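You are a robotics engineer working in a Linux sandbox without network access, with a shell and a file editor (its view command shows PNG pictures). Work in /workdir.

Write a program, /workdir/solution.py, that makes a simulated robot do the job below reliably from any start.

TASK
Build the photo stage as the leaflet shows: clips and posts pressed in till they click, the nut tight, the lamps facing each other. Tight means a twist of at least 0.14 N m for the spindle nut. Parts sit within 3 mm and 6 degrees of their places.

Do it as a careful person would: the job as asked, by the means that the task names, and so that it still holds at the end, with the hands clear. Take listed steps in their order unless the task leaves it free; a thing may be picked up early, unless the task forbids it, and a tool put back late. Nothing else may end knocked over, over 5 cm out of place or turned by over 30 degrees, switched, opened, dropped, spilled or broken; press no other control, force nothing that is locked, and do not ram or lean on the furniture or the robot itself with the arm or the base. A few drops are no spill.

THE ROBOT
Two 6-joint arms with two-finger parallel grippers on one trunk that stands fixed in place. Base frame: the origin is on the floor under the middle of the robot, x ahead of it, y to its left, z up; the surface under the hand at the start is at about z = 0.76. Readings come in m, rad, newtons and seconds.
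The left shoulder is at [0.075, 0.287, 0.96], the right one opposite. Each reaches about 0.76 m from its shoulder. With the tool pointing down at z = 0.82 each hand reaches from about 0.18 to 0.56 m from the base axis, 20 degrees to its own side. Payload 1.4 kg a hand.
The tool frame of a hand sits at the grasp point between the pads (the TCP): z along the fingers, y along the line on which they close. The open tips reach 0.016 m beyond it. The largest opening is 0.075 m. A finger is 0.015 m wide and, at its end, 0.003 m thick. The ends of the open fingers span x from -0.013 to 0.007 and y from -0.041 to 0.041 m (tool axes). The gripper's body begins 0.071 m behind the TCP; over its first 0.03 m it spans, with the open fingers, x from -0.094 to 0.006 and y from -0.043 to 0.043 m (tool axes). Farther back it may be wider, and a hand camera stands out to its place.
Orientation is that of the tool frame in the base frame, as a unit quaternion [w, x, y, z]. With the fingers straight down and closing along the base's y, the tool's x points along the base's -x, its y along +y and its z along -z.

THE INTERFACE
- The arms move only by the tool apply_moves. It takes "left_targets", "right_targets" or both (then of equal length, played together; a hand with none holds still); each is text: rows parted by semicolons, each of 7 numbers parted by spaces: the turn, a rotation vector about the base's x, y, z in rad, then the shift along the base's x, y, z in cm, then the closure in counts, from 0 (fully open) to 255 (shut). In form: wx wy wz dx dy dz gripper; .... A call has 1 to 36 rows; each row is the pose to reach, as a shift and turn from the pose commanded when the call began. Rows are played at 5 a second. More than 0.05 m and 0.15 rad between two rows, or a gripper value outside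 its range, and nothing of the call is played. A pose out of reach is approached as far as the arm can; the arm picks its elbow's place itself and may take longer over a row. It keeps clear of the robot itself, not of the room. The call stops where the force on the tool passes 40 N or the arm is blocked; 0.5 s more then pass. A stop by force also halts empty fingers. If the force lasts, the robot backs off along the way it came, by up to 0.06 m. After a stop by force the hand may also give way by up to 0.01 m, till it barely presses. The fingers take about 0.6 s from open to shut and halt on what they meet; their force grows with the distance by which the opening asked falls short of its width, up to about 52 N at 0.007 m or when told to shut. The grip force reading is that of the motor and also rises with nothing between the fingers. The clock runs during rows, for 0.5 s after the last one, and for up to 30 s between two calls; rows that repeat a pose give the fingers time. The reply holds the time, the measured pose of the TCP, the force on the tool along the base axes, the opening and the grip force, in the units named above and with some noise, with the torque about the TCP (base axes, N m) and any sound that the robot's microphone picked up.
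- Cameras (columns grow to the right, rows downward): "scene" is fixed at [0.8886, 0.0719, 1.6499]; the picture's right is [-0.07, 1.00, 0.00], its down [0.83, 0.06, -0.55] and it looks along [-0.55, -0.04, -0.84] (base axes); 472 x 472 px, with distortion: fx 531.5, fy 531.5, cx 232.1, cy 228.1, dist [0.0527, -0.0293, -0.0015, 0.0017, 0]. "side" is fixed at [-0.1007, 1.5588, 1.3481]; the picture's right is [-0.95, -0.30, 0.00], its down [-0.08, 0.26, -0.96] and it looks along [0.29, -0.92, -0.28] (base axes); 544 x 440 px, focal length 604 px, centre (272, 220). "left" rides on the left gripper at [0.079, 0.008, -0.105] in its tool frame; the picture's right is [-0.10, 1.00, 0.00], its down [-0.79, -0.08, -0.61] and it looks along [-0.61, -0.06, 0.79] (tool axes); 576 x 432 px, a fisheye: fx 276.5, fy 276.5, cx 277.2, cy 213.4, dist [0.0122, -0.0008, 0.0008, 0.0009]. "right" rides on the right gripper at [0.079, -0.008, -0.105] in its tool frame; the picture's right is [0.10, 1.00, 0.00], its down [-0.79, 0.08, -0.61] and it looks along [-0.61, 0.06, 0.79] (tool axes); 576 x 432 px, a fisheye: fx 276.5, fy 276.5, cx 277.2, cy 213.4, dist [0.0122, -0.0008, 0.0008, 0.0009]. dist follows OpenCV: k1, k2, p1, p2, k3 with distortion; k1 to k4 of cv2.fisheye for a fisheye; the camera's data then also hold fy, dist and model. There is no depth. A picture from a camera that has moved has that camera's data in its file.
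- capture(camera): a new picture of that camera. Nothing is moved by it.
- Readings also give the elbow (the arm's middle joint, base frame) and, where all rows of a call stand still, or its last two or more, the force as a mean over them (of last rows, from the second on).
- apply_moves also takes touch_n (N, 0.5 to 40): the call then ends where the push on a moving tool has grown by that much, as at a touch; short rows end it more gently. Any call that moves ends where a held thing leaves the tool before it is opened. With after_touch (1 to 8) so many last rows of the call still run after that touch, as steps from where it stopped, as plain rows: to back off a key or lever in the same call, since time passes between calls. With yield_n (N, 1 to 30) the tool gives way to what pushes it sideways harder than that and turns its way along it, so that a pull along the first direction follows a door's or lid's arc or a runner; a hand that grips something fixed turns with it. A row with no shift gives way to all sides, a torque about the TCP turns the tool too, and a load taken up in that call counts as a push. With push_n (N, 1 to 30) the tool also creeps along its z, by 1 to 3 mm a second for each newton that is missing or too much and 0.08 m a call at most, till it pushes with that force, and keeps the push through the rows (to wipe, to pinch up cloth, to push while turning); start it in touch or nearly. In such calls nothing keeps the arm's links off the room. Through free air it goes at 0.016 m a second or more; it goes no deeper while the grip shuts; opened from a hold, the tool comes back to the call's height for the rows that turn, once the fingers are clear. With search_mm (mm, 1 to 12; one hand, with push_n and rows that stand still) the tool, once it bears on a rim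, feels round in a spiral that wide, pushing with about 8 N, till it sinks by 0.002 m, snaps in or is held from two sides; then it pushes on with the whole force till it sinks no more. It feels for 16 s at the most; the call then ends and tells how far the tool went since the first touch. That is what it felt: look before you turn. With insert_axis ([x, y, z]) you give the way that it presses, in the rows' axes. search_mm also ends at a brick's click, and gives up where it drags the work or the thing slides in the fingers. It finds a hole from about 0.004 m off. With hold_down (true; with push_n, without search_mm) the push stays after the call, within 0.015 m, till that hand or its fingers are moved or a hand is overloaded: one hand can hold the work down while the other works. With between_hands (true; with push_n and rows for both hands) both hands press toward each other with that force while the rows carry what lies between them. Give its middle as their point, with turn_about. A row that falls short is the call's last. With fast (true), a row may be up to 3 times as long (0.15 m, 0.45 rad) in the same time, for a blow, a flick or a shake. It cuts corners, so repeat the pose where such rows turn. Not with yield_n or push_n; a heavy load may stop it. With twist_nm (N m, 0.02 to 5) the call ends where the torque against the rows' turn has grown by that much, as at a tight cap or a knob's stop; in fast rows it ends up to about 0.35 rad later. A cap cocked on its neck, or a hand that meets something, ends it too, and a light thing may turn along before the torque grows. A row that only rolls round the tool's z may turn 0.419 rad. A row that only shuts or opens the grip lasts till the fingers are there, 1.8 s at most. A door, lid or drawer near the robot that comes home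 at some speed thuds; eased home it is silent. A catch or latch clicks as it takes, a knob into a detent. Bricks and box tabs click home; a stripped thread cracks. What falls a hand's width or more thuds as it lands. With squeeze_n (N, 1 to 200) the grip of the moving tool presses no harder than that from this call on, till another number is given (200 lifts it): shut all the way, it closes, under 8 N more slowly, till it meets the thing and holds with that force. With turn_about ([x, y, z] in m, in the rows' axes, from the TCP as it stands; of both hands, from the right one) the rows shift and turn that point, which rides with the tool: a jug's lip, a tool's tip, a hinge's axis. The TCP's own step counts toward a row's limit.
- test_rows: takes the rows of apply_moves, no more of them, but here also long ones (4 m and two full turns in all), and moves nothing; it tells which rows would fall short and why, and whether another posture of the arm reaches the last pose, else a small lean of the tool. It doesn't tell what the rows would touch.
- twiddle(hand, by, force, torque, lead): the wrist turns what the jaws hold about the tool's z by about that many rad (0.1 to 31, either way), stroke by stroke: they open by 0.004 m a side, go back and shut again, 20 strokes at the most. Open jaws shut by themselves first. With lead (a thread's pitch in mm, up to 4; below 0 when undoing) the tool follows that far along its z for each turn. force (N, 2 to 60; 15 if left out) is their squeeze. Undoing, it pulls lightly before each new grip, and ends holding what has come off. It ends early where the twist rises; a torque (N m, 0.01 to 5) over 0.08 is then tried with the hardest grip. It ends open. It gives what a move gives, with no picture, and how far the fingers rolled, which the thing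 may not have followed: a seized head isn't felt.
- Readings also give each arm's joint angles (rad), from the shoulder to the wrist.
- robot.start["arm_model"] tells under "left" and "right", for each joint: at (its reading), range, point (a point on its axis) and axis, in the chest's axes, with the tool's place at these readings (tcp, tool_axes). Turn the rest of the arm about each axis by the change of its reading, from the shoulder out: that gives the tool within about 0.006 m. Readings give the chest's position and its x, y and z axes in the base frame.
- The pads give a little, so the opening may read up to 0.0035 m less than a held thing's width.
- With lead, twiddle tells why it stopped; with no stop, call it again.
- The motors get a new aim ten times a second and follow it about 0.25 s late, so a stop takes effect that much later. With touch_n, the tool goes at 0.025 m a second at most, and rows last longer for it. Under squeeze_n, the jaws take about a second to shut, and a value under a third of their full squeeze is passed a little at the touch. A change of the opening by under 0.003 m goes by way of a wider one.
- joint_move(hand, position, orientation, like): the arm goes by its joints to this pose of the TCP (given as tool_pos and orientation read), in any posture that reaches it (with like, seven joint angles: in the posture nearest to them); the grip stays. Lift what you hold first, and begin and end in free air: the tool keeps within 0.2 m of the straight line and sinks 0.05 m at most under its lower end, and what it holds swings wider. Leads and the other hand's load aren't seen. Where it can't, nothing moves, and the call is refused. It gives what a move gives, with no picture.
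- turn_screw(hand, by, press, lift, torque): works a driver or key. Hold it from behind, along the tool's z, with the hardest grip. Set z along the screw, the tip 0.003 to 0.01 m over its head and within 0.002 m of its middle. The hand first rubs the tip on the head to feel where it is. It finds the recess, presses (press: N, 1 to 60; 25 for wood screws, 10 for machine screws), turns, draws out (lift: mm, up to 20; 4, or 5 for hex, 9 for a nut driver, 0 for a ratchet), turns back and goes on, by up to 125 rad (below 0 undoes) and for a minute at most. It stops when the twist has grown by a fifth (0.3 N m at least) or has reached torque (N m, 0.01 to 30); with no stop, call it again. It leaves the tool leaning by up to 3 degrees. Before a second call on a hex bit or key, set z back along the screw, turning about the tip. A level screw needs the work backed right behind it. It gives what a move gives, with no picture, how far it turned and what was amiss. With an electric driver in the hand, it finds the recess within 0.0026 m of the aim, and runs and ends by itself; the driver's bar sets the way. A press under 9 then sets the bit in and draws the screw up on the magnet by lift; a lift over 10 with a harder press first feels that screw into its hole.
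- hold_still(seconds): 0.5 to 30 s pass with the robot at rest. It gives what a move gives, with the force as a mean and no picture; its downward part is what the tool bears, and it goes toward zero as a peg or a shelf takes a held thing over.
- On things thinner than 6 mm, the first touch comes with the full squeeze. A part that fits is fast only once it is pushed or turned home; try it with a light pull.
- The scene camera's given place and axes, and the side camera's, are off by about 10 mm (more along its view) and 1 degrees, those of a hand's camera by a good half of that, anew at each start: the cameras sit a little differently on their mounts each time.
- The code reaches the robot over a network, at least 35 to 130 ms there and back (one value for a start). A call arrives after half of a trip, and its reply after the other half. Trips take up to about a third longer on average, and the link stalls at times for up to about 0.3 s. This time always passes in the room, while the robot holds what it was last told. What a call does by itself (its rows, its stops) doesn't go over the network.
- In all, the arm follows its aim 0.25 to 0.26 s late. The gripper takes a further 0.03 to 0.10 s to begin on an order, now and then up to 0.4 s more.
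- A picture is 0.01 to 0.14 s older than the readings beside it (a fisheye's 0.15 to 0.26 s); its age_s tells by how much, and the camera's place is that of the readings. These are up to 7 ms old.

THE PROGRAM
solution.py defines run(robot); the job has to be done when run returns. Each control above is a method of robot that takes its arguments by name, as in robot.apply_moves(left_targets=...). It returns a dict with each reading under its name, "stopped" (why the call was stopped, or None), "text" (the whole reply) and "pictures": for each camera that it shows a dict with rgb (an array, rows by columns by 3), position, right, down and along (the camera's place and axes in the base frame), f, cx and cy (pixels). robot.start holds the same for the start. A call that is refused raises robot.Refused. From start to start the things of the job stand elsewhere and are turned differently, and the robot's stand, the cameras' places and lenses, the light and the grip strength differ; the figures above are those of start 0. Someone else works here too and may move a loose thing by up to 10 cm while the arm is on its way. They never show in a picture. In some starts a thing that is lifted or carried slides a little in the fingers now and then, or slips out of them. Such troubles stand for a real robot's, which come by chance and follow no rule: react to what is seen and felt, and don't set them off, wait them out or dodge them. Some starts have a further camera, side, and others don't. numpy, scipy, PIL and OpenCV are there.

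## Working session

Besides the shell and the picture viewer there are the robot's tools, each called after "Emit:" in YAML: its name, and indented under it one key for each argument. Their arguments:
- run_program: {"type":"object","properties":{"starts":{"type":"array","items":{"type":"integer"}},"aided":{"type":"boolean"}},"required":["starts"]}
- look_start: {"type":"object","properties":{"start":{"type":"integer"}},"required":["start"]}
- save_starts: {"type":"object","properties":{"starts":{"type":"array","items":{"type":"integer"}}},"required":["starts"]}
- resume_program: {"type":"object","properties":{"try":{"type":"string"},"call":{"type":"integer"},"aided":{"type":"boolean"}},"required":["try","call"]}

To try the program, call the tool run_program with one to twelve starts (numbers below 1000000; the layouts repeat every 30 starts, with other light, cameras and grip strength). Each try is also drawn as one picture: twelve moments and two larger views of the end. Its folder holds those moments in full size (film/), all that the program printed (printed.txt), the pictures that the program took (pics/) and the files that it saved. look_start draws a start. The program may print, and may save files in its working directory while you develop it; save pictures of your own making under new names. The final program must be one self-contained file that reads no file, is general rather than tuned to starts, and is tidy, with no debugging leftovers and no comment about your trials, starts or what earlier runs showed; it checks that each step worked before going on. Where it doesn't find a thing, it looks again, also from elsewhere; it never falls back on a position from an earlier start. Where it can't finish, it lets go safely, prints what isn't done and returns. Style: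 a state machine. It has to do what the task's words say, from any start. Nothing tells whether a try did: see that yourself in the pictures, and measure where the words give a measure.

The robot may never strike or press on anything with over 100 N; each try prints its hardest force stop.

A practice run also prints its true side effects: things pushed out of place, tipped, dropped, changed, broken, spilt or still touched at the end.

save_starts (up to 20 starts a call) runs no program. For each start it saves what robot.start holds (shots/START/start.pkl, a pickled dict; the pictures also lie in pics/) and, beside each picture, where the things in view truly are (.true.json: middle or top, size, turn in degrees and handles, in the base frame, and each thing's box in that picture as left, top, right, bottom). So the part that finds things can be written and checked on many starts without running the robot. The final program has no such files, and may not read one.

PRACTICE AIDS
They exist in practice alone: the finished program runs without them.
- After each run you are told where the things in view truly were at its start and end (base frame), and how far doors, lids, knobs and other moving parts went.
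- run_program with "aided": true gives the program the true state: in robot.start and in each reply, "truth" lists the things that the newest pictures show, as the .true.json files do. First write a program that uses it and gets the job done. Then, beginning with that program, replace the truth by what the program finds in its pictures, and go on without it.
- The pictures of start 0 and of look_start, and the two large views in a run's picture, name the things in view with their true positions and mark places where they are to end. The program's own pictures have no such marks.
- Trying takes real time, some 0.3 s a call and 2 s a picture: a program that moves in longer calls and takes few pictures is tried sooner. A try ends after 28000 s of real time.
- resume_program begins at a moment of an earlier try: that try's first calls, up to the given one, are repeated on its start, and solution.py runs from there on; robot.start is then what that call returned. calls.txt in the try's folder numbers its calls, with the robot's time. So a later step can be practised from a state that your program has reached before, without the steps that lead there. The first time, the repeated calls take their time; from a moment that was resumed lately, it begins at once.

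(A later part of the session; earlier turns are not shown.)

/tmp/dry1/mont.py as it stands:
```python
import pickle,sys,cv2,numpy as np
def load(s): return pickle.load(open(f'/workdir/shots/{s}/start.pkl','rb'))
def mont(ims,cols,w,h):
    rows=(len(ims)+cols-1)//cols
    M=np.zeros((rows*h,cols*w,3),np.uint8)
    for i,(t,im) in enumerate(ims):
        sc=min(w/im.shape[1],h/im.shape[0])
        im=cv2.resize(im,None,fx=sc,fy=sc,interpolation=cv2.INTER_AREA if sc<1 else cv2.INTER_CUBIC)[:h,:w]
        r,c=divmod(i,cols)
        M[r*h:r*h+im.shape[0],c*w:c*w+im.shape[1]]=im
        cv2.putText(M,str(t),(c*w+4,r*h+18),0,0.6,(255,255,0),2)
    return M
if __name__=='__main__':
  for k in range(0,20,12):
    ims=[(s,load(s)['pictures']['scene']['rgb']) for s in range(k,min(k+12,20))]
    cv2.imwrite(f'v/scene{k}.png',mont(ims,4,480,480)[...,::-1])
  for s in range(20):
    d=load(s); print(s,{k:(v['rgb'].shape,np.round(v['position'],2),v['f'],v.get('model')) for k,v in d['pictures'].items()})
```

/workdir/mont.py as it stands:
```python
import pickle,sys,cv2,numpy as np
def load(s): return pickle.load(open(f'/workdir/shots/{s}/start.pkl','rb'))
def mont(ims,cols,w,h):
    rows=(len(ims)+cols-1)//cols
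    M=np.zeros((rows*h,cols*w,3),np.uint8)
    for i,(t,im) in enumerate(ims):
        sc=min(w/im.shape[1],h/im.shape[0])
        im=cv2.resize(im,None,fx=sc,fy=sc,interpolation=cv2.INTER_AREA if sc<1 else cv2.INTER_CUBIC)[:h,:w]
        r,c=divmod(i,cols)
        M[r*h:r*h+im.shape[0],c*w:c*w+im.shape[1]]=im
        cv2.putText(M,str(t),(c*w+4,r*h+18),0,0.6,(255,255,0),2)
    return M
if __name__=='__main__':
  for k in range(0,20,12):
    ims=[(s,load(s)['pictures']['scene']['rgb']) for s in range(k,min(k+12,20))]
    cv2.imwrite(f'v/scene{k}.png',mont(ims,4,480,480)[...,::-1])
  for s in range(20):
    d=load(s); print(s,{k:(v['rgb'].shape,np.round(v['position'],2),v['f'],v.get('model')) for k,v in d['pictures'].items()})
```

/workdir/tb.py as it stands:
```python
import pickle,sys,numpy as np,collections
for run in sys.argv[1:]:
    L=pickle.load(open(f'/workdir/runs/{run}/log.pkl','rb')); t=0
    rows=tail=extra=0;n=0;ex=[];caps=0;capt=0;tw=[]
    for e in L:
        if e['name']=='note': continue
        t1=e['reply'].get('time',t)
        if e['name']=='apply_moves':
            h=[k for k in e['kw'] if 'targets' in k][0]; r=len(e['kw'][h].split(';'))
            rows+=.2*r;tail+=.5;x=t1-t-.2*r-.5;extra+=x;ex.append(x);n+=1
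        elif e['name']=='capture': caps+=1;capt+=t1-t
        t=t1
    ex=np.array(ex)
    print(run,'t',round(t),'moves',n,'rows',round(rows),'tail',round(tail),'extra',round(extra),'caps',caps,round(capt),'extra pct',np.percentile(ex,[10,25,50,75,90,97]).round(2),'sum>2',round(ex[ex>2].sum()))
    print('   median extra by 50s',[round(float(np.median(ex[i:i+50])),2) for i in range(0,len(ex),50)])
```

```bash
cd /workdir && sleep 45; cat /tmp/fake22.out; pgrep -f fake.py; grep -A25 "== planning backdrop" /tmp/f22/trace.txt | cut -c1-200 | head -80; grep -B3 -A30 "== checking" /tmp/f3/trace.txt | cut -c1-160 | head -70
```

```text
bearing ring 227; platter 271; spindle nut 665; plinth 719; left clip 832; right clip 883; left post 931; right post 981; left lamp 1038; right lamp 1090; orange filter 1156; blue filter 1199; backdrop 1298; undone [] calls 782 t 1331 wall 298
robot time 1331 pictures 105 cpu 298
bearing ring 0.0; platter 0.0; spindle nut 0.0; plinth 0.0; left clip 0.0; right clip 0.0; left post 0.0; right post 0.0; left lamp 0.0; right lamp 0.0; orange filter 0.0; blue filter 0.0; backdrop 0.0; 713 1199 == planning backdrop wall 270 cpu 268
713 1199 [713] plan ([0.5968 0.0742 0.7939],backdrop,None) -> Plan(Opt(left 0.28 w3 z[ 0.6951  0.0032 -0.7189] at [0.5348 0.3451 0.7661]), air, Opt(right 1.18 w3 z[ 0.558   0.7308 -0.3932] at [ 0.4284
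713 1199 == taking backdrop wall 276 cpu 271
716 1206   look left pic 94
716 1206     match backdrop  q 0.95 n 214 s 1.40 [0.  0.2 0. ] [-0.6  0.3 -0.5]
716 1206     match backdrop loose q 0.95 n 214 s 1.40 [0.1 0.2 0. ] [-0.7  0.4 -0.5]
718 1209   [717] reach (left,[0.5319 0.3453 0.8717]) -> 0.0006468 | off deg [ -0.1   0.1 -89. ] mm [-62.3 271.2 -28.1] strain [0. 0. 0. 0. 0. 0.]
720 1211   [718] close_on (backdrop,left,Grasp) -> True width 2.3 of 3.0
720 1211 [713] grip (backdrop,Opt(left 0.28 w3 z[ 0.6951  0.0032 -0.7189] at [0.5348 0.3451 0.7661])) -> True 
721 1213 == planning backdrop wall 277 cpu 273
721 1213 [721] plan ([0.5968 0.0741 0.7939],backdrop,Grasp) -> Plan(Opt(left 0.00 w3 z[ 0.6932  0.0021 -0.7208] at [0.5357 0.3453 0.8099]), air, Opt(right 1.18 w3 z[ 0.5586  0.7301 -0.3935] at [ 0.428
721 1213 == handing_over backdrop wall 279 cpu 274
722 1219   [721] park (right) -> None 
726 1230   look left pic 95
726 1230     match backdrop  q 1.00 n 187 s 1.41 [0.1 0.  0. ] [ 0.1 -0.1 -0.4]
726 1230     match backdrop loose q 1.00 n 188 s 1.40 [0.1 0.  0. ] [ 0.2 -0.  -0.4]
730 1239   look right pic 96
730 1239     match backdrop  q 0.98 n 113 s 1.40 [-0.2 -0.1 -0. ] [-0.2 -0.3  1.1]
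730 1239     match backdrop loose q 0.98 n 111 s 1.40 [-0.1 -0.   0.2] [-0.3 -0.8  1. ]
731 1241   [730] reach (right,[ 0.3171 -0.1425  1.0295]) -> 0.001796 | off deg [-32.1 -57.5 -12.2] mm [-167.1 -213.1  165.5] strain [0.   0.21 0.   0.   0.   0.  ]
734 1242   look right pic 97
734 1242     match backdrop  q 0.98 n 124 s 1.43 [0.  0.  0.1] [ 0.1  0.1 -0.1]
734 1242     match backdrop loose q 0.98 n 122 s 1.43 [0.1 0.  0.2] [ 0.1 -0.  -0.1]
736 1245   [734] reach (right,[ 0.3369 -0.1161  1.015 ],0.0015) -> 0.001412 | off deg [-32.  -57.5 -12.1] mm [-167.  -213.   165.5] strain [0. 0. 0. 0. 0. 0.]
738 1247   [736] close_on (backdrop,right,Grasp) -> True width 2.5 of 3.0
740 1250 [721] hand_over (backdrop,Opt(right 1.18 w3 z[ 0.5586  0.7301 -0.3935] at [ 0.4285 -0.1427  0.9627])) -> None 
740 1250 == planning backdrop wall 283 cpu 279
740 1250 [740] plan ([0.5968 0.0741 0.7939],backdrop,Grasp) -> Plan(Opt(right 0.00 w3 z[ 0.5441  0.7343 -0.406 ] at [ 0.429  -0.139   0.9579]), seat, Opt(right 0.82 w3 z[ 0.0122  0.9844 -0.1755] at [0
740 1250 == seating backdrop wall 283 cpu 279
745 1266     look right pic 98
745 1266       match backdrop  q 0.97 n 137 s 1.36 [ 0.7 -0.1 -0.4] [0.5 0.3 0.5]
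745 1266       match backdrop loose q 0.97 n 135 s 1.36 [ 1.6 -0.  -0.2] [0.2 1.2 0.8]
745 1266       match base  q 1.00 n 10 s 0.64 [-0. -0.  0.] [ 0.  -0.1 -0.1]
745 1266       match base loose q 1.00 n 11 s 0.64 [-0.  -0.   0.4] [ 0.  -0.3 -0.1]
745 1266       match clip  q 0.00 n 0 s 0.00 [0. 0. 0.] [0. 0. 0.]
745 1266       match clip  q 0.00 n 0 s 0.00 [0. 0. 0.] [0. 0. 0.]
745 1266   [743] sight (backdrop,(right)) -> None | off deg [ 0.9 -1.  -0.3] mm [ 2.   1.5 41. ]
747 1274   [746] watch (left,backdrop) -> True 
748 1275   [747] aim_at (backdrop,(0,0),0.001) -> 0.0008203 | off deg [ 0.4 -1.1 -0. ] mm [ 2.4  0.3 29.9]
750 1275     look right pic 99
750 1275       match backdrop  q 0.97 n 137 s 1.36 [ 0.6  0.1 -0. ] [-0.   0.6  0.2]
750 1275       match backdrop loose q 0.97 n 135 s 1.36 [1.  0.1 0. ] [-0.1  0.8  0.1]
750 1275       match base  q 1.00 n 38 s 0.63 [-0. -0.  0.] [ 0.  -0.1 -0.1]
750 1275       match base loose q 1.00 n 38 s 0.63 [-0. -0.  0.] [ 0.  -0.3 -0.1]
750 1275       match clip  q 0.93 n 20 s 1.47 [-0.  0. -0.] [ 0.1 -0.3  0.1]
750 1275       match clip  q 0.00 n 0 s 0.00 [0. 0. 0.] [0. 0. 0.]
752 1276     look left pic 100
752 1276       match backdrop  q 0.98 n 205 s 1.41 [-0.7 -0.1  0. ] [ 0.1 -1.3 -0.5]
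752 1276       match backdrop loose q 0.99 n 207 s 1.42 [-0.8 -0.1 -0. ] [ 0.1 -1.1 -0.5]
752 1276       match base  q 1.00 n 263 s 0.65 [-0.2 -0.   0. ] [ 0.5 -0.  -0.3]
752 1276       match base loose q 1.00 n 263 s 0.65 [-0.2 -0.   0. ] [ 0.5 -0.  -0.3]
752 1276       match clip  q 1.00 n 17 s 1.50 [ 0.4  0.  -0.1] [ 0.  -0.5  0.2]
726 1208 [726] fault (backdrop) -> None 
726 1208 == finishing backdrop wall 277 cpu 274
726 1208 == choosing backdrop wall 277 cpu 274
726 1208 == checking None wall 277 cpu 274
727 1214 [726] park (left) -> None 
730 1219 look right pic 94
730 1219   match base  q 0.99 n 274 s 0.75 [ 0.4  0.1 -0. ] [-0.4 -1.9  0.7]
731 1225 [730] park (right) -> None 
734 1231 look left pic 95
734 1231   match base  q 0.97 n 291 s 0.73 [-0.3  0.1 -0.2] [-0.5  1.3  0.7]
734 1231     match base  q 0.00 n 0 s 0.00 [0. 0. 0.] [0. 0. 0.]
734 1231     match base loose q 0.00 n 0 s 0.00 [0. 0. 0.] [0. 0. 0.]
734 1231     match platter  q 0.00 n 0 s 0.00 [0. 0. 0.] [0. 0. 0.]
734 1231     match plinth  q 0.00 n 0 s 0.00 [0. 0. 0.] [0. 0. 0.]
734 1231     match plinth loose q 0.00 n 0 s 0.00 [0. 0. 0.] [0. 0. 0.]
734 1231     match base  q 0.96 n 290 s 0.73 [-0.3  0.1 -0.1] [-0.3  0.5  0.4]
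734 1231     match base loose q 0.96 n 290 s 0.73 [-0.3  0.1 -0.1] [-0.3  0.5  0.4]
734 1231     match platter  q 0.83 n 104 s 0.71 [0.  0.1 0. ] [-0.2 -0.9 -0.2]
734 1231     match plinth  q 0.97 n 71 s 1.51 [ 0.4 -0.   0. ] [-0.2 -0.7 -0.3]
734 1231     match plinth loose q 0.97 n 69 s 1.51 [0.5 0.1 0.1] [-0.2 -0.7 -0.4]
734 1231 [734] examine (plinth,(view#730,view#734)) -> True 
734 1231 [734] fault (plinth) -> None 
734 1231     match base  q 0.00 n 0 s 0.00 [0. 0. 0.] [0. 0. 0.]
734 1231     match base loose q 0.00 n 0 s 0.00 [0. 0. 0.] [0. 0. 0.]
734 1231     match post  q 0.00 n 0 s 0.00 [0. 0. 0.] [0. 0. 0.]
734 1231     match lamp  q 0.00 n 0 s 0.00 [0. 0. 0.] [0. 0. 0.]
734 1231     match lamp loose q 0.00 n 0 s 0.00 [0. 0. 0.] [0. 0. 0.]
734 1231     match base  q 0.97 n 292 s 0.73 [-0.2  0.  -0.1] [-0.   0.5  0.2]
734 1231     match base loose q 0.97 n 290 s 0.73 [-0.3  0.  -0.1] [-0.   0.7  0.2]
734 1231     match post  q 0.00 n 0 s 0.00 [0. 0. 0.] [0. 0. 0.]
734 1231     match lamp  q 0.96 n 144 s 0.76 [ 0.2 -0.2 -0. ] [-0.  -1.7 -0.4]
734 1231     match lamp loose q 0.96 n 144 s 0.76 [ 0.3 -0.2  0. ] [ 0.  -1.7 -0.4]
734 1231   [734] mistaken (view#734,lamp) -> False 
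734 1231 [734] examine (left lamp,(view#730,view#734)) -> True 
--
741 1247 == finishing blue filter wall 288 cpu 284
741 1247 [741] fault (right lamp) -> None 
741 1247 == choosing blue filter wall 288 cpu 285
741 1247 == checking None wall 288 cpu 285
741 1247 == leaving None wall 288 cpu 285
741 1247 [741] park (left) -> None 
742 1254 [741] park (right) -> None 
```

Emit:
run_program:
  starts: [0,2,3,4,5,22]
  aided: true

```text
start 0: the program ran to its end; ended at 1951 s after 1032 calls; force stops 0; side effects: none; picture: runs/012_start0/film.png
truly, at the start (base frame, m): stage base middle [0.492, 0.05, 0.795], turned -90.0 degrees; bearing ring middle [0.605, 0.264, 0.769], turned -75.0 degrees; white platter middle [0.302, 0.281, 0.774], turned 22.0 degrees; red plinth middle [0.308, -0.023, 0.782], turned 135.0 degrees; green backdrop middle [0.487, 0.343, 0.826], turned 0.0 degrees; lamp head middle [0.405, -0.118, 0.784], turned -174.0 degrees; orange filter middle [0.467, -0.211, 0.791], turned -90.0 degrees; lamp head middle [0.381, -0.253, 0.784], turned -119.0 degrees; blue filter middle [0.467, -0.147, 0.791], turned -90.0 degrees; spindle nut middle [0.279, 0.1, 0.772], turned -102.0 degrees; yellow card clip middle [0.642, -0.239, 0.777], turned 12.0 degrees; yellow card clip middle [0.616, -0.099, 0.777], turned -46.0 degrees; lamp post middle [0.544, -0.122, 0.811], turned -90.0 degrees; lamp post middle [0.544, -0.158, 0.811], turned -90.0 degrees; grey kit board middle [0.432, 0.05, 0.771], turned -90.0 degrees; cross screwdriver middle [0.604, -0.335, 0.771], turned 3.0 degrees
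truly, at the end (base frame, m): stage base middle [0.492, 0.05, 0.795], turned -90.0 degrees; bearing ring middle [0.48, 0.05, 0.793], turned -76.0 degrees; white platter middle [0.48, 0.05, 0.806], turned 122.0 degrees; red plinth middle [0.479, 0.05, 0.819], turned -36.0 degrees; green backdrop middle [0.558, 0.05, 0.854], turned -90.0 degrees; lamp head middle [0.447, -0.05, 0.866], turned 92.0 degrees; orange filter middle [0.446, 0.137, 0.877], turned -93.0 degrees; lamp head middle [0.447, 0.15, 0.866], turned -93.0 degrees; blue filter middle [0.445, -0.037, 0.877], turned -90.0 degrees; spindle nut middle [0.48, 0.05, 0.821], turned -97.0 degrees; yellow card clip middle [0.558, 0.106, 0.794], turned 90.0 degrees; yellow card clip middle [0.558, -0.006, 0.794], turned -90.0 degrees; lamp post middle [0.447, 0.15, 0.818], turned -124.0 degrees; lamp post middle [0.447, -0.05, 0.818], turned -162.0 degrees; vernier calliper middle [0.519, 0.502, 0.763], turned -90.0 degrees; calliper slide middle [0.531, 0.549, 0.764], slid to -0.0 (shut 0.0, open 0.1)
truly, parts that move: calliper slide slides from 0 (shut) to 100 (open) mm: -0 at the start, -0 to -0 on the way, -0 at the end
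bearing ring 282; platter 357; spindle nut 791; plinth 857; left clip 1001; right clip 1084; left post 1188; right post 1357; left lamp 1442; right lamp 1540; orange filter 1636; blue filter 1703; backdrop 1890; looking round: the lamp is not the way round that it seemed
undone [] calls 1032 t 1951 wall 4320

start 2: the program ran to its end; ended at 1654 s after 840 calls; force stops 0; side effects: none; picture: runs/012_start2/film.png
truly, at the start (base frame, m): stage base middle [0.442, 0.1, 0.795], turned -90.0 degrees; bearing ring middle [0.473, 0.334, 0.771], turned -141.0 degrees; white platter middle [0.298, 0.31, 0.774], turned 171.0 degrees; red plinth middle [0.29, -0.082, 0.782], turned 170.0 degrees; green backdrop middle [0.437, 0.393, 0.826], turned 0.0 degrees; lamp head middle [0.314, 0.168, 0.784], turned 138.0 degrees; orange filter middle [0.417, -0.161, 0.791], turned -90.0 degrees; lamp head middle [0.257, -0.192, 0.784], turned 128.0 degrees; blue filter middle [0.417, -0.097, 0.791], turned -90.0 degrees; spindle nut middle [0.325, -0.005, 0.772], turned 110.0 degrees; yellow card clip middle [0.584, -0.133, 0.777], turned -76.0 degrees; yellow card clip middle [0.494, -0.186, 0.788], turned -90.0 degrees; lamp post middle [0.494, -0.072, 0.811], turned -90.0 degrees; lamp post middle [0.494, -0.108, 0.811], turned -90.0 degrees; grey kit board middle [0.382, 0.1, 0.771], turned -90.0 degrees; cross screwdriver middle [0.554, -0.285, 0.771], turned 3.0 degrees
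truly, at the end (base frame, m): stage base middle [0.442, 0.1, 0.795], turned -90.0 degrees; bearing ring middle [0.43, 0.1, 0.793], turned -19.0 degrees; white platter middle [0.43, 0.1, 0.806], turned 69.0 degrees; red plinth middle [0.43, 0.101, 0.819], turned -10.0 degrees; green backdrop middle [0.51, 0.1, 0.854], turned -90.0 degrees; lamp head middle [0.397, 0.2, 0.866], turned -90.0 degrees; orange filter middle [0.397, 0.187, 0.877], turned -90.0 degrees; lamp head middle [0.397, 0.0, 0.866], turned 91.0 degrees; blue filter middle [0.396, 0.013, 0.877], turned -90.0 degrees; spindle nut middle [0.43, 0.1, 0.821], turned -59.0 degrees; yellow card clip middle [0.508, 0.044, 0.794], turned -90.0 degrees; yellow card clip middle [0.508, 0.156, 0.794], turned -90.0 degrees; lamp post middle [0.397, 0.2, 0.818], turned 44.0 degrees; lamp post middle [0.397, 0.0, 0.818], turned -116.0 degrees; vernier calliper middle [0.469, 0.552, 0.763], turned -90.0 degrees; screw test block middle [0.53, -0.5, 0.77], turned -84.0 degrees
truly, parts that move: calliper slide slides from 0 (shut) to 100 (open) mm: -0 at the start, -0 to -0 on the way, -0 at the end
bearing ring 259; platter 312; spindle nut: the nut is not where it was
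spindle nut: the fingers did not get the nut
spindle nut 785; plinth 848; left clip 920; right clip 977; left post 1098; right post 1173; left lamp 1253; right lamp: the right hand did not get the lamp
right lamp 1370; orange filter 1469; blue filter 1529; backdrop 1618; looking round: the lamp is not the way round that it seemed
undone [] calls 840 t 1654 wall 3847

start 3: the program ran to its end; ended at 1711 s after 910 calls; force stops 0; side effects: none; picture: runs/012_start3/film.png
truly, at the start (base frame, m): stage base middle [0.492, 0.0, 0.795], turned -90.0 degrees; bearing ring middle [0.622, 0.173, 0.765], turned -3.0 degrees; white platter middle [0.387, 0.205, 0.774], turned -90.0 degrees; red plinth middle [0.256, -0.008, 0.78], turned 157.0 degrees; green backdrop middle [0.487, 0.293, 0.826], turned 0.0 degrees; lamp head middle [0.293, -0.185, 0.784], turned 70.0 degrees; orange filter middle [0.467, -0.261, 0.791], turned -90.0 degrees; lamp head middle [0.472, -0.393, 0.778], turned 58.0 degrees; blue filter middle [0.467, -0.197, 0.791], turned -90.0 degrees; spindle nut middle [0.248, -0.09, 0.766], turned 63.0 degrees; yellow card clip middle [0.605, -0.052, 0.777], turned -73.0 degrees; yellow card clip middle [0.601, -0.163, 0.777], turned 85.0 degrees; lamp post middle [0.544, -0.172, 0.811], turned -90.0 degrees; lamp post middle [0.544, -0.208, 0.811], turned -90.0 degrees; vernier calliper middle [0.519, 0.452, 0.763], turned -90.0 degrees; calliper slide middle [0.531, 0.499, 0.764], slid to -0.0 (shut 0.0, open 0.1)
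truly, at the end (base frame, m): stage base middle [0.492, 0.0, 0.795], turned -90.0 degrees; bearing ring middle [0.48, 0.0, 0.793], turned -75.0 degrees; white platter middle [0.48, 0.0, 0.806], turned -124.0 degrees; red plinth middle [0.48, 0.001, 0.819], turned 3.0 degrees; green backdrop middle [0.556, 0.001, 0.854], turned -90.0 degrees; lamp head middle [0.446, -0.1, 0.866], turned 92.0 degrees; orange filter middle [0.446, 0.087, 0.877], turned -91.0 degrees; lamp head middle [0.447, 0.1, 0.866], turned -92.0 degrees; blue filter middle [0.445, -0.087, 0.877], turned -89.0 degrees; yellow card clip middle [0.558, 0.056, 0.794], turned -90.0 degrees; yellow card clip middle [0.558, -0.056, 0.794], turned 90.0 degrees; lamp post middle [0.447, -0.1, 0.818], turned -93.0 degrees; lamp post middle [0.447, 0.1, 0.818], turned -122.0 degrees; vernier calliper middle [0.519, 0.452, 0.763], turned -90.0 degrees; flat screwdriver middle [0.609, -0.435, 0.771], turned -2.0 degrees; cross screwdriver middle [0.604, -0.385, 0.771], turned 3.0 degrees
truly, parts that move: calliper slide slides from 0 (shut) to 100 (open) mm: -0 at the start, -0 to -0 on the way, -0 at the end
bearing ring: the ring is not where it was
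bearing ring 326; platter 404; spindle nut: the fingers did not get the nut
spindle nut 912; plinth 980; left clip 1056; right clip 1100; left post 1183; right post 1252; left lamp 1361; right lamp 1437; orange filter 1508; blue filter 1572; backdrop 1671; undone [] calls 910 t 1711 wall 3927

start 4: the program ran to its end; ended at 1790 s after 919 calls; force stops 0; side effects: none; picture: runs/012_start4/film.png
truly, at the start (base frame, m): stage base middle [0.506, -0.01, 0.795], turned -70.0 degrees; bearing ring middle [0.619, 0.21, 0.765], turned -13.0 degrees; white platter middle [0.387, 0.205, 0.774], turned -90.0 degrees; red plinth middle [0.261, 0.078, 0.781], turned 40.0 degrees; green backdrop middle [0.487, 0.293, 0.826], turned 0.0 degrees; lamp head middle [0.453, -0.332, 0.782], turned 80.0 degrees; orange filter middle [0.467, -0.261, 0.791], turned -90.0 degrees; lamp head middle [0.345, -0.191, 0.784], turned -4.0 degrees; blue filter middle [0.467, -0.197, 0.791], turned -90.0 degrees; spindle nut middle [0.355, 0.047, 0.772], turned 83.0 degrees; yellow card clip middle [0.586, -0.214, 0.783], turned -2.0 degrees; yellow card clip middle [0.63, -0.206, 0.777], turned 61.0 degrees; lamp post middle [0.544, -0.172, 0.811], turned -90.0 degrees; lamp post middle [0.544, -0.208, 0.811], turned -90.0 degrees; vernier calliper middle [0.519, 0.452, 0.763], turned -90.0 degrees; calliper slide middle [0.531, 0.499, 0.764], slid to -0.0 (shut 0.0, open 0.1)
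truly, at the end (base frame, m): stage base middle [0.506, -0.01, 0.795], turned -71.0 degrees; white platter middle [0.494, -0.014, 0.806], turned -127.0 degrees; red plinth middle [0.493, -0.013, 0.819], turned -117.0 degrees; green backdrop middle [0.568, 0.013, 0.854], turned -71.0 degrees; lamp head middle [0.497, -0.119, 0.866], turned 108.0 degrees; orange filter middle [0.434, 0.056, 0.877], turned -70.0 degrees; lamp head middle [0.43, 0.069, 0.866], turned -71.0 degrees; blue filter middle [0.492, -0.107, 0.877], turned -72.0 degrees; spindle nut middle [0.494, -0.014, 0.821], turned 50.0 degrees; yellow card clip middle [0.549, 0.065, 0.794], turned 110.0 degrees; yellow card clip middle [0.587, -0.041, 0.794], turned 109.0 degrees; lamp post middle [0.43, 0.069, 0.818], turned -148.0 degrees; lamp post middle [0.497, -0.119, 0.818], turned -86.0 degrees; vernier calliper middle [0.519, 0.452, 0.763], turned -90.0 degrees; calliper slide middle [0.531, 0.499, 0.764], slid to -0.0 (shut 0.0, open 0.1); flat screwdriver middle [0.609, -0.435, 0.771], turned -2.0 degrees
truly, parts that move: calliper slide slides from 0 (shut) to 100 (open) mm: -0 at the start, -0 to -0 on the way, -0 at the end
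bearing ring 268; platter 337; spindle nut: the fingers did not get the nut
spindle nut: the fingers did not get the nut
spindle nut: the fingers did not get the nut
spindle nut 889; plinth 980; left clip 1105; right clip 1170; left post 1247; right post 1304; left lamp 1379; right lamp 1444; orange filter 1549; blue filter 1629; backdrop 1730; looking round: the lamp is not the way round that it seemed
undone [] calls 919 t 1790 wall 4033

start 5: the program ran to its end; ended at 2602 s after 1399 calls; force stops 0; side effects: none; picture: runs/012_start5/film.png
truly, at the start (base frame, m): stage base middle [0.442, 0.05, 0.795], turned -90.0 degrees; bearing ring middle [0.436, 0.215, 0.771], turned -14.0 degrees; white platter middle [0.252, 0.305, 0.774], turned -168.0 degrees; red plinth middle [0.317, -0.12, 0.782], turned -25.0 degrees; green backdrop middle [0.437, 0.343, 0.826], turned 0.0 degrees; lamp head middle [0.229, -0.244, 0.784], turned -4.0 degrees; orange filter middle [0.417, -0.211, 0.791], turned -90.0 degrees; lamp head middle [0.292, 0.018, 0.784], turned 128.0 degrees; blue filter middle [0.417, -0.147, 0.791], turned -90.0 degrees; spindle nut middle [0.265, 0.159, 0.772], turned -118.0 degrees; yellow card clip middle [0.586, -0.093, 0.777], turned 1.0 degrees; yellow card clip middle [0.463, -0.09, 0.776], turned -55.0 degrees; lamp post middle [0.494, -0.122, 0.811], turned -90.0 degrees; lamp post middle [0.494, -0.158, 0.811], turned -90.0 degrees; grey kit board middle [0.382, 0.05, 0.771], turned -90.0 degrees; cross screwdriver middle [0.554, -0.335, 0.771], turned 3.0 degrees
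truly, at the end (base frame, m): stage base middle [0.442, 0.05, 0.795], turned -90.0 degrees; bearing ring middle [0.43, 0.05, 0.793], turned -73.0 degrees; white platter middle [0.43, 0.05, 0.806], turned 142.0 degrees; red plinth middle [0.43, 0.051, 0.819], turned -63.0 degrees; green backdrop middle [0.508, 0.048, 0.854], turned -90.0 degrees; lamp head middle [0.397, 0.15, 0.866], turned -90.0 degrees; orange filter middle [0.397, 0.137, 0.877], turned -90.0 degrees; lamp head middle [0.396, -0.05, 0.866], turned 92.0 degrees; blue filter middle [0.395, -0.037, 0.877], turned -90.0 degrees; spindle nut middle [0.43, 0.05, 0.821], turned -175.0 degrees; yellow card clip middle [0.507, -0.007, 0.794], turned 89.0 degrees; yellow card clip middle [0.508, 0.105, 0.794], turned -90.0 degrees; lamp post middle [0.397, 0.15, 0.818], turned -136.0 degrees; lamp post middle [0.396, -0.05, 0.818], turned -124.0 degrees; vernier calliper middle [0.469, 0.502, 0.763], turned -90.0 degrees; calliper slide middle [0.481, 0.549, 0.764], slid to -0.0 (shut 0.0, open 0.1)
truly, parts that move: calliper slide slides from 0 (shut) to 100 (open) mm: -0 at the start, -0 to -0 on the way, -0 at the end
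bearing ring 259; platter 340; spindle nut 740; plinth 808; left clip: the left clip has slid too far in the fingers
left clip 1038; right clip 1322; left post 1747; right post 1837; left lamp: the lamp is not where it was
left lamp 2038; right lamp 2151; orange filter 2351; blue filter 2417; backdrop 2526; left lamp 2596; undone [] calls 1399 t 2602 wall 5533

start 22: the program ran to its end; ended at 1979 s after 1003 calls; force stops 0; side effects: none; picture: runs/012_start22/film.png
truly, at the start (base frame, m): stage base middle [0.532, 0.072, 0.795], turned -91.0 degrees; bearing ring middle [0.541, 0.257, 0.771], turned -110.0 degrees; white platter middle [0.353, 0.236, 0.774], turned -5.0 degrees; red plinth middle [0.431, -0.169, 0.782], turned 82.0 degrees; green backdrop middle [0.537, 0.343, 0.826], turned 0.0 degrees; lamp head middle [0.362, -0.092, 0.784], turned -25.0 degrees; orange filter middle [0.517, -0.211, 0.791], turned -90.0 degrees; lamp head middle [0.454, -0.291, 0.781], turned -137.0 degrees; blue filter middle [0.517, -0.147, 0.791], turned -90.0 degrees; spindle nut middle [0.343, -0.157, 0.772], turned -24.0 degrees; yellow card clip middle [0.657, -0.239, 0.777], turned 91.0 degrees; yellow card clip middle [0.666, -0.005, 0.777], turned 163.0 degrees; lamp post middle [0.594, -0.122, 0.811], turned -90.0 degrees; lamp post middle [0.594, -0.158, 0.811], turned -90.0 degrees; vernier calliper middle [0.569, 0.502, 0.763], turned -90.0 degrees; grey kit board middle [0.482, 0.05, 0.771], turned -90.0 degrees
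truly, at the end (base frame, m): stage base middle [0.532, 0.072, 0.795], turned -91.0 degrees; bearing ring middle [0.52, 0.073, 0.793], turned -143.0 degrees; white platter middle [0.519, 0.073, 0.806], turned 126.0 degrees; red plinth middle [0.519, 0.073, 0.819], turned 170.0 degrees; green backdrop middle [0.598, 0.07, 0.854], turned -91.0 degrees; lamp head middle [0.489, 0.173, 0.866], turned -92.0 degrees; orange filter middle [0.488, 0.16, 0.877], turned -92.0 degrees; lamp head middle [0.484, -0.027, 0.866], turned 89.0 degrees; blue filter middle [0.484, -0.014, 0.877], turned -92.0 degrees; spindle nut middle [0.52, 0.072, 0.821], turned 71.0 degrees; yellow card clip middle [0.596, 0.015, 0.794], turned 88.0 degrees; yellow card clip middle [0.599, 0.127, 0.794], turned -91.0 degrees; lamp post middle [0.489, 0.173, 0.818], turned -46.0 degrees; lamp post middle [0.485, -0.027, 0.818], turned -63.0 degrees; vernier calliper middle [0.569, 0.502, 0.763], turned -90.0 degrees; calliper slide middle [0.581, 0.549, 0.764], slid to -0.0 (shut 0.0, open 0.1)
truly, parts that move: calliper slide slides from 0 (shut) to 100 (open) mm: -0 at the start, -0 to -0 on the way, -0 at the end
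bearing ring 282; platter 349; spindle nut: the fingers did not get the nut
spindle nut 829; plinth 891; left clip 1056; right clip 1132; left post 1200; right post 1334; left lamp 1406; right lamp 1494; orange filter 1584; blue filter 1650; backdrop: out of reach of the left hand
backdrop 1927; blue filter 1972; undone [] calls 1003 t 1979 wall 4426
```

View /workdir/runs/012_start0/film.png

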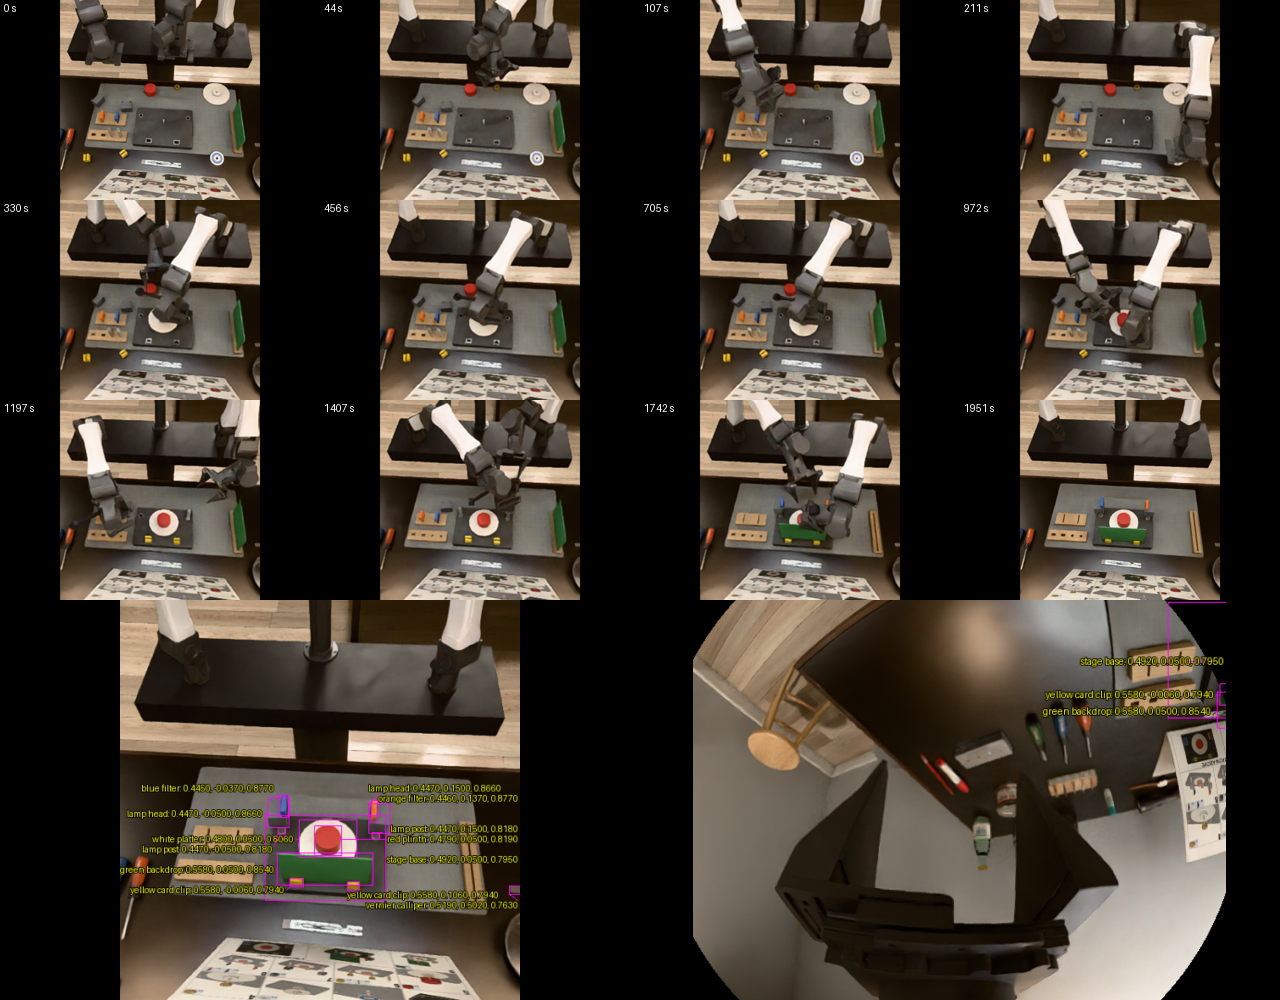

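```bash
cd /workdir && ./py tb.py runs/012_start0 runs/012_start5 2>&1 | tail -40; ls runs/012_start0; for r in 0 2 3 4 5 22; do echo "--- $r"; grep -c . runs/012_start$r/trace.txt; grep "TROUBLE\|HEARD\|STOP\|REFUSED" runs/012_start$r/trace.txt | cut -c1-170; done
```

```text
Traceback (most recent call last):
  File "/workdir/tb.py", line 3, in <module>
    L=pickle.load(open(f'/workdir/runs/{run}/log.pkl','rb')); t=0
                  ~~~~^^^^^^^^^^^^^^^^^^^^^^^^^^^^^^^^^^^^^
FileNotFoundError: [Errno 2] No such file or directory: '/workdir/runs/runs/012_start0/log.pkl'
calls.txt
film
film.png
log.pkl
pics
printed.txt
solution.py
trace.txt
--- 0
1054
485 996 HEARD snap
532 1079 HEARD snap
583 1184 HEARD snap
689 1352 HEARD snap
1023 1916 TROUBLE the lamp is not the way round that it seemed
--- 2
1055
154 332 TROUBLE the nut is not where it was
254 576 TROUBLE the fingers did not get the nut
430 916 HEARD snap
463 972 HEARD snap
519 1094 HEARD snap
555 1169 HEARD snap
604 1266 STOP None ['right hand out of reach, approached as far as the arm can']
607 1268 STOP None ['right hand out of reach, approached as far as the arm can']
610 1270 STOP None ['right hand out of reach, approached as far as the arm can']
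613 1273 STOP None ['right hand out of reach, approached as far as the arm can']
616 1275 STOP None ['right hand out of reach, approached as far as the arm can']
619 1278 TROUBLE the right hand did not get the lamp
833 1635 TROUBLE the lamp is not the way round that it seemed
--- 3
1043
81 207 TROUBLE the ring is not where it was
382 789 TROUBLE the fingers did not get the nut
551 1052 HEARD snap
578 1095 HEARD snap
615 1179 HEARD snap
658 1247 HEARD snap
--- 4
1047
203 437 TROUBLE the fingers did not get the nut
217 456 TROUBLE the fingers did not get the nut
273 588 TROUBLE the fingers did not get the nut
441 914 STOP None ['right hand out of reach, approached as far as the arm can']
444 918 STOP None ['right hand out of reach, approached as far as the arm can']
447 920 STOP None ['right hand out of reach, approached as far as the arm can']
450 922 STOP None ['right hand out of reach, approached as far as the arm can']
453 925 STOP None ['right hand out of reach, approached as far as the arm can']
545 1101 HEARD snap
579 1166 HEARD snap
612 1243 HEARD snap
646 1300 HEARD snap
910 1754 TROUBLE the lamp is not the way round that it seemed
--- 5
1309
427 931 TROUBLE the left clip has slid too far in the fingers
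479 1033 HEARD snap
647 1319 HEARD snap
899 1743 HEARD snap
953 1834 HEARD snap
959 1851 TROUBLE the lamp is not where it was
--- 22
1163
322 738 TROUBLE the fingers did not get the nut
492 1052 HEARD snap
530 1127 HEARD snap
560 1195 HEARD snap
641 1329 HEARD snap
856 1725 TROUBLE out of reach of the left hand
```

```bash
cd /workdir && cat tb.py tv.sh lq.py; ./py tb.py 012_start0 012_start5 2>&1 | tail -40; grep "stroke\|TROUBLE" runs/012_start4/trace.txt | cut -c1-200 | head -40
```

```text
import pickle,sys,numpy as np,collections
for run in sys.argv[1:]:
    L=pickle.load(open(f'/workdir/runs/{run}/log.pkl','rb')); t=0
    rows=tail=extra=0;n=0;ex=[];caps=0;capt=0;tw=[]
    for e in L:
        if e['name']=='note': continue
        t1=e['reply'].get('time',t)
        if e['name']=='apply_moves':
            h=[k for k in e['kw'] if 'targets' in k][0]; r=len(e['kw'][h].split(';'))
            rows+=.2*r;tail+=.5;x=t1-t-.2*r-.5;extra+=x;ex.append(x);n+=1
        elif e['name']=='capture': caps+=1;capt+=t1-t
        t=t1
    ex=np.array(ex)
    print(run,'t',round(t),'moves',n,'rows',round(rows),'tail',round(tail),'extra',round(extra),'caps',caps,round(capt),'extra pct',np.percentile(ex,[10,25,50,75,90,97]).round(2),'sum>2',round(ex[ex>2].sum()))
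    print('   median extra by 50s',[round(float(np.median(ex[i:i+50])),2) for i in range(0,len(ex),50)])
#!/bin/bash
# tv.sh RUN n0 n1 [pattern to drop]
awk -v a=$2 -v b=$3 '$1>=a && $1<=b' /workdir/runs/$1/trace.txt | grep -v "${4:-match\|look \|park\|== \(planning\|choosing\)\|bother\|fault\|examine}" | sed 's/(left,\[[^]]*\],/(L,/; s/(right,\[[^]]*\],/(R,/; s/,\[[-0-9. ]*\])/)/; s/ off deg//; s/  */ /g; s/strain \[0. 0. 0. 0. 0. 0.\]//; s/wall.*//' | cut -c1-${W:-170}
import pickle,sys,numpy as np
np.set_printoptions(precision=3,suppress=True,linewidth=200)
L=pickle.load(open(f'/workdir/runs/{sys.argv[1]}/log.pkl','rb'))
for e in L:
    if int(sys.argv[2])<=e['n']<=int(sys.argv[3]):
        if e.get('kind')=='send': print(e['n'],e['hand'],e['rows'],'q0',e['q0'],'q',e['q'],'aim',e['aim'],'f',e['f'])
        elif e['name'] in('apply_moves','joint_move'): print(e['n'],e['name'],{k:v for k,v in e['reply'].items() if 'reach' in k or k in('stopped','heard')},e['reply']['left_tool_pos'],e['reply']['right_tool_pos'])
012_start0 t 1951 moves 929 rows 1210 tail 464 extra 274 caps 101 0 extra pct [0.  0.1 0.1 0.2 0.6 1.5] sum>2 89
   median extra by 50s [0.1, 0.1, 0.1, 0.1, 0.1, 0.1, 0.1, 0.1, 0.1, 0.1, 0.1, 0.1, 0.1, 0.1, 0.1, 0.1, 0.1, 0.1, 0.1]
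012_start5 t 2602 moves 1268 rows 1550 tail 634 extra 417 caps 129 0 extra pct [0.1 0.1 0.1 0.2 0.7 1.5] sum>2 136
   median extra by 50s [0.2, 0.1, 0.1, 0.1, 0.2, 0.1, 0.1, 0.1, 0.1, 0.1, 0.1, 0.1, 0.1, 0.1, 0.1, 0.1, 0.1, 0.1, 0.1, 0.1, 0.1, 0.1, 0.1, 0.1, 0.1, 0.2]
197 422   [197] best_stroke (spindle nut) -> (left,[-0.0053  0.      0.0204],[ 0.3   0.25  0.2  ... -2.05 -2.1  -2.15]) 
203 437   [200] stroke (left,[ 0.4927 -0.0091  0.8151],[-0.0053  0.      0.0204],[ 0.3   0.25  0.2  ... -2.05 -2.1  -2.15]) RAISED Trouble('the fingers did not get the nut')
203 437 TROUBLE the fingers did not get the nut
205 440   [205] best_stroke (spindle nut) -> (left,[-0.0053  0.      0.0204],[ 0.3   0.25  0.2  ... -2.05 -2.1  -2.15]) 
217 456   [210] stroke (left,[ 0.4941 -0.0099  0.8151],[-0.0053  0.      0.0204],[ 0.3   0.25  0.2  ... -2.05 -2.1  -2.15]) RAISED Trouble('the fingers did not get the nut')
217 456 TROUBLE the fingers did not get the nut
219 459   [219] best_stroke (spindle nut) -> (right,[-0.0053  0.      0.0204],[ 1.5   1.45  1.4  ... -0.85 -0.9  -0.95]) 
230 490   [223] stroke (right,[ 0.4916 -0.0081  0.8151],[-0.0053  0.      0.0204],[ 1.5   1.45  1.4  ... -0.85 -0.9  -0.95]) -> (2.45,0.01349) 
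238 511   [231] stroke (right,[ 0.4916 -0.0081  0.8151],[-0.0053  0.      0.0204],[ 1.5   1.45  1.4  ... -0.85 -0.9  -0.95]) -> (2.45,0.01095) 
249 534   [239] stroke (right,[ 0.4916 -0.0081  0.8151],[-0.0053  0.      0.0204],[ 1.5   1.45  1.4  ... -0.85 -0.9  -0.95]) -> (2.45,0.009406) 
258 555   [250] stroke (right,[ 0.4916 -0.0081  0.8151],[-0.0053  0.      0.0204],[ 1.5   1.45  1.4  ... -0.85 -0.9  -0.95]) -> (2.45,0.01036) 
269 578   [262] stroke (right,[ 0.492  -0.008   0.8151],[-0.0053  0.      0.0204],[ 1.5   1.45  1.4  ... -0.85 -0.9  -0.95]) -> (2.45,0.01025) 
273 588   [270] stroke (right,[ 0.492  -0.008   0.8151],[-0.0053  0.      0.0204],[ 1.5   1.45  1.4  ... -0.85 -0.9  -0.95]) RAISED Trouble('the fingers did not get the nut')
273 588 TROUBLE the fingers did not get the nut
276 592   [276] best_stroke (spindle nut) -> (left,[-0.0053  0.      0.0204],[ 0.3   0.25  0.2  ... -2.05 -2.1  -2.15]) 
290 628   [280] stroke (left,[ 0.4925 -0.0093  0.8151],[-0.0053  0.      0.0204],[ 0.3   0.25  0.2  ... -2.05 -2.1  -2.15]) -> (2.45,0.01916) 
299 649   [291] stroke (left,[ 0.4925 -0.0093  0.8151],[-0.0053  0.      0.0204],[ 0.3   0.25  0.2  ... -2.05 -2.1  -2.15]) -> (2.45,0.008749) 
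309 672   [300] stroke (left,[ 0.4925 -0.0093  0.8151],[-0.0053  0.      0.0204],[ 0.3   0.25  0.2  ... -2.05 -2.1  -2.15]) -> (2.45,0.007184) 
321 696   [310] stroke (left,[ 0.4925 -0.0093  0.8151],[-0.0053  0.      0.0204],[ 0.3   0.25  0.2  ... -2.05 -2.1  -2.15]) -> (2.45,0.01206) 
336 724   [325] stroke (left,[ 0.4914 -0.0094  0.8151],[-0.0053  0.      0.0204],[ 0.3   0.25  0.2  ... -2.05 -2.1  -2.15]) -> (2.45,0.01064) 
348 750   [337] stroke (left,[ 0.4914 -0.0094  0.8151],[-0.0053  0.      0.0204],[ 0.3   0.25  0.2  ... -2.05 -2.1  -2.15]) -> (2.45,0.01406) 
357 771   [349] stroke (left,[ 0.4914 -0.0094  0.8151],[-0.0053  0.      0.0204],[ 0.3   0.25  0.2  ... -2.05 -2.1  -2.15]) -> (2.45,0.01079) 
368 794   [358] stroke (left,[ 0.4914 -0.0094  0.8151],[-0.0053  0.      0.0204],[ 0.3   0.25  0.2  ... -2.05 -2.1  -2.15]) -> (2.45,0.007325) 
379 815   [372] stroke (left,[ 0.4912 -0.009   0.8151],[-0.0053  0.      0.0204],[ 0.3   0.25  0.2  ... -2.05 -2.1  -2.15]) -> (1.95,0.004021) 
402 847   [380] stroke (left,[ 0.4912 -0.009   0.8151],[-0.0053  0.      0.0204],[ 0.3   0.25  0.2  ... -2.05 -2.1  -2.15]) -> (2.45,0.005773) 
418 871   [403] stroke (left,[ 0.4912 -0.009   0.8151],[-0.0053  0.      0.0204],[ 0.3   0.25  0.2  ... -2.05 -2.1  -2.15]) -> (0.3,0.02343) 
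429 885   [422] stroke (left,[ 0.4906 -0.0088  0.8151],[-0.0053  0.      0.0204],[ 0.3   0.25  0.2  ... -2.05 -2.1  -2.15]) -> (0.15,0.05292) 
910 1754 TROUBLE the lamp is not the way round that it seemed
```

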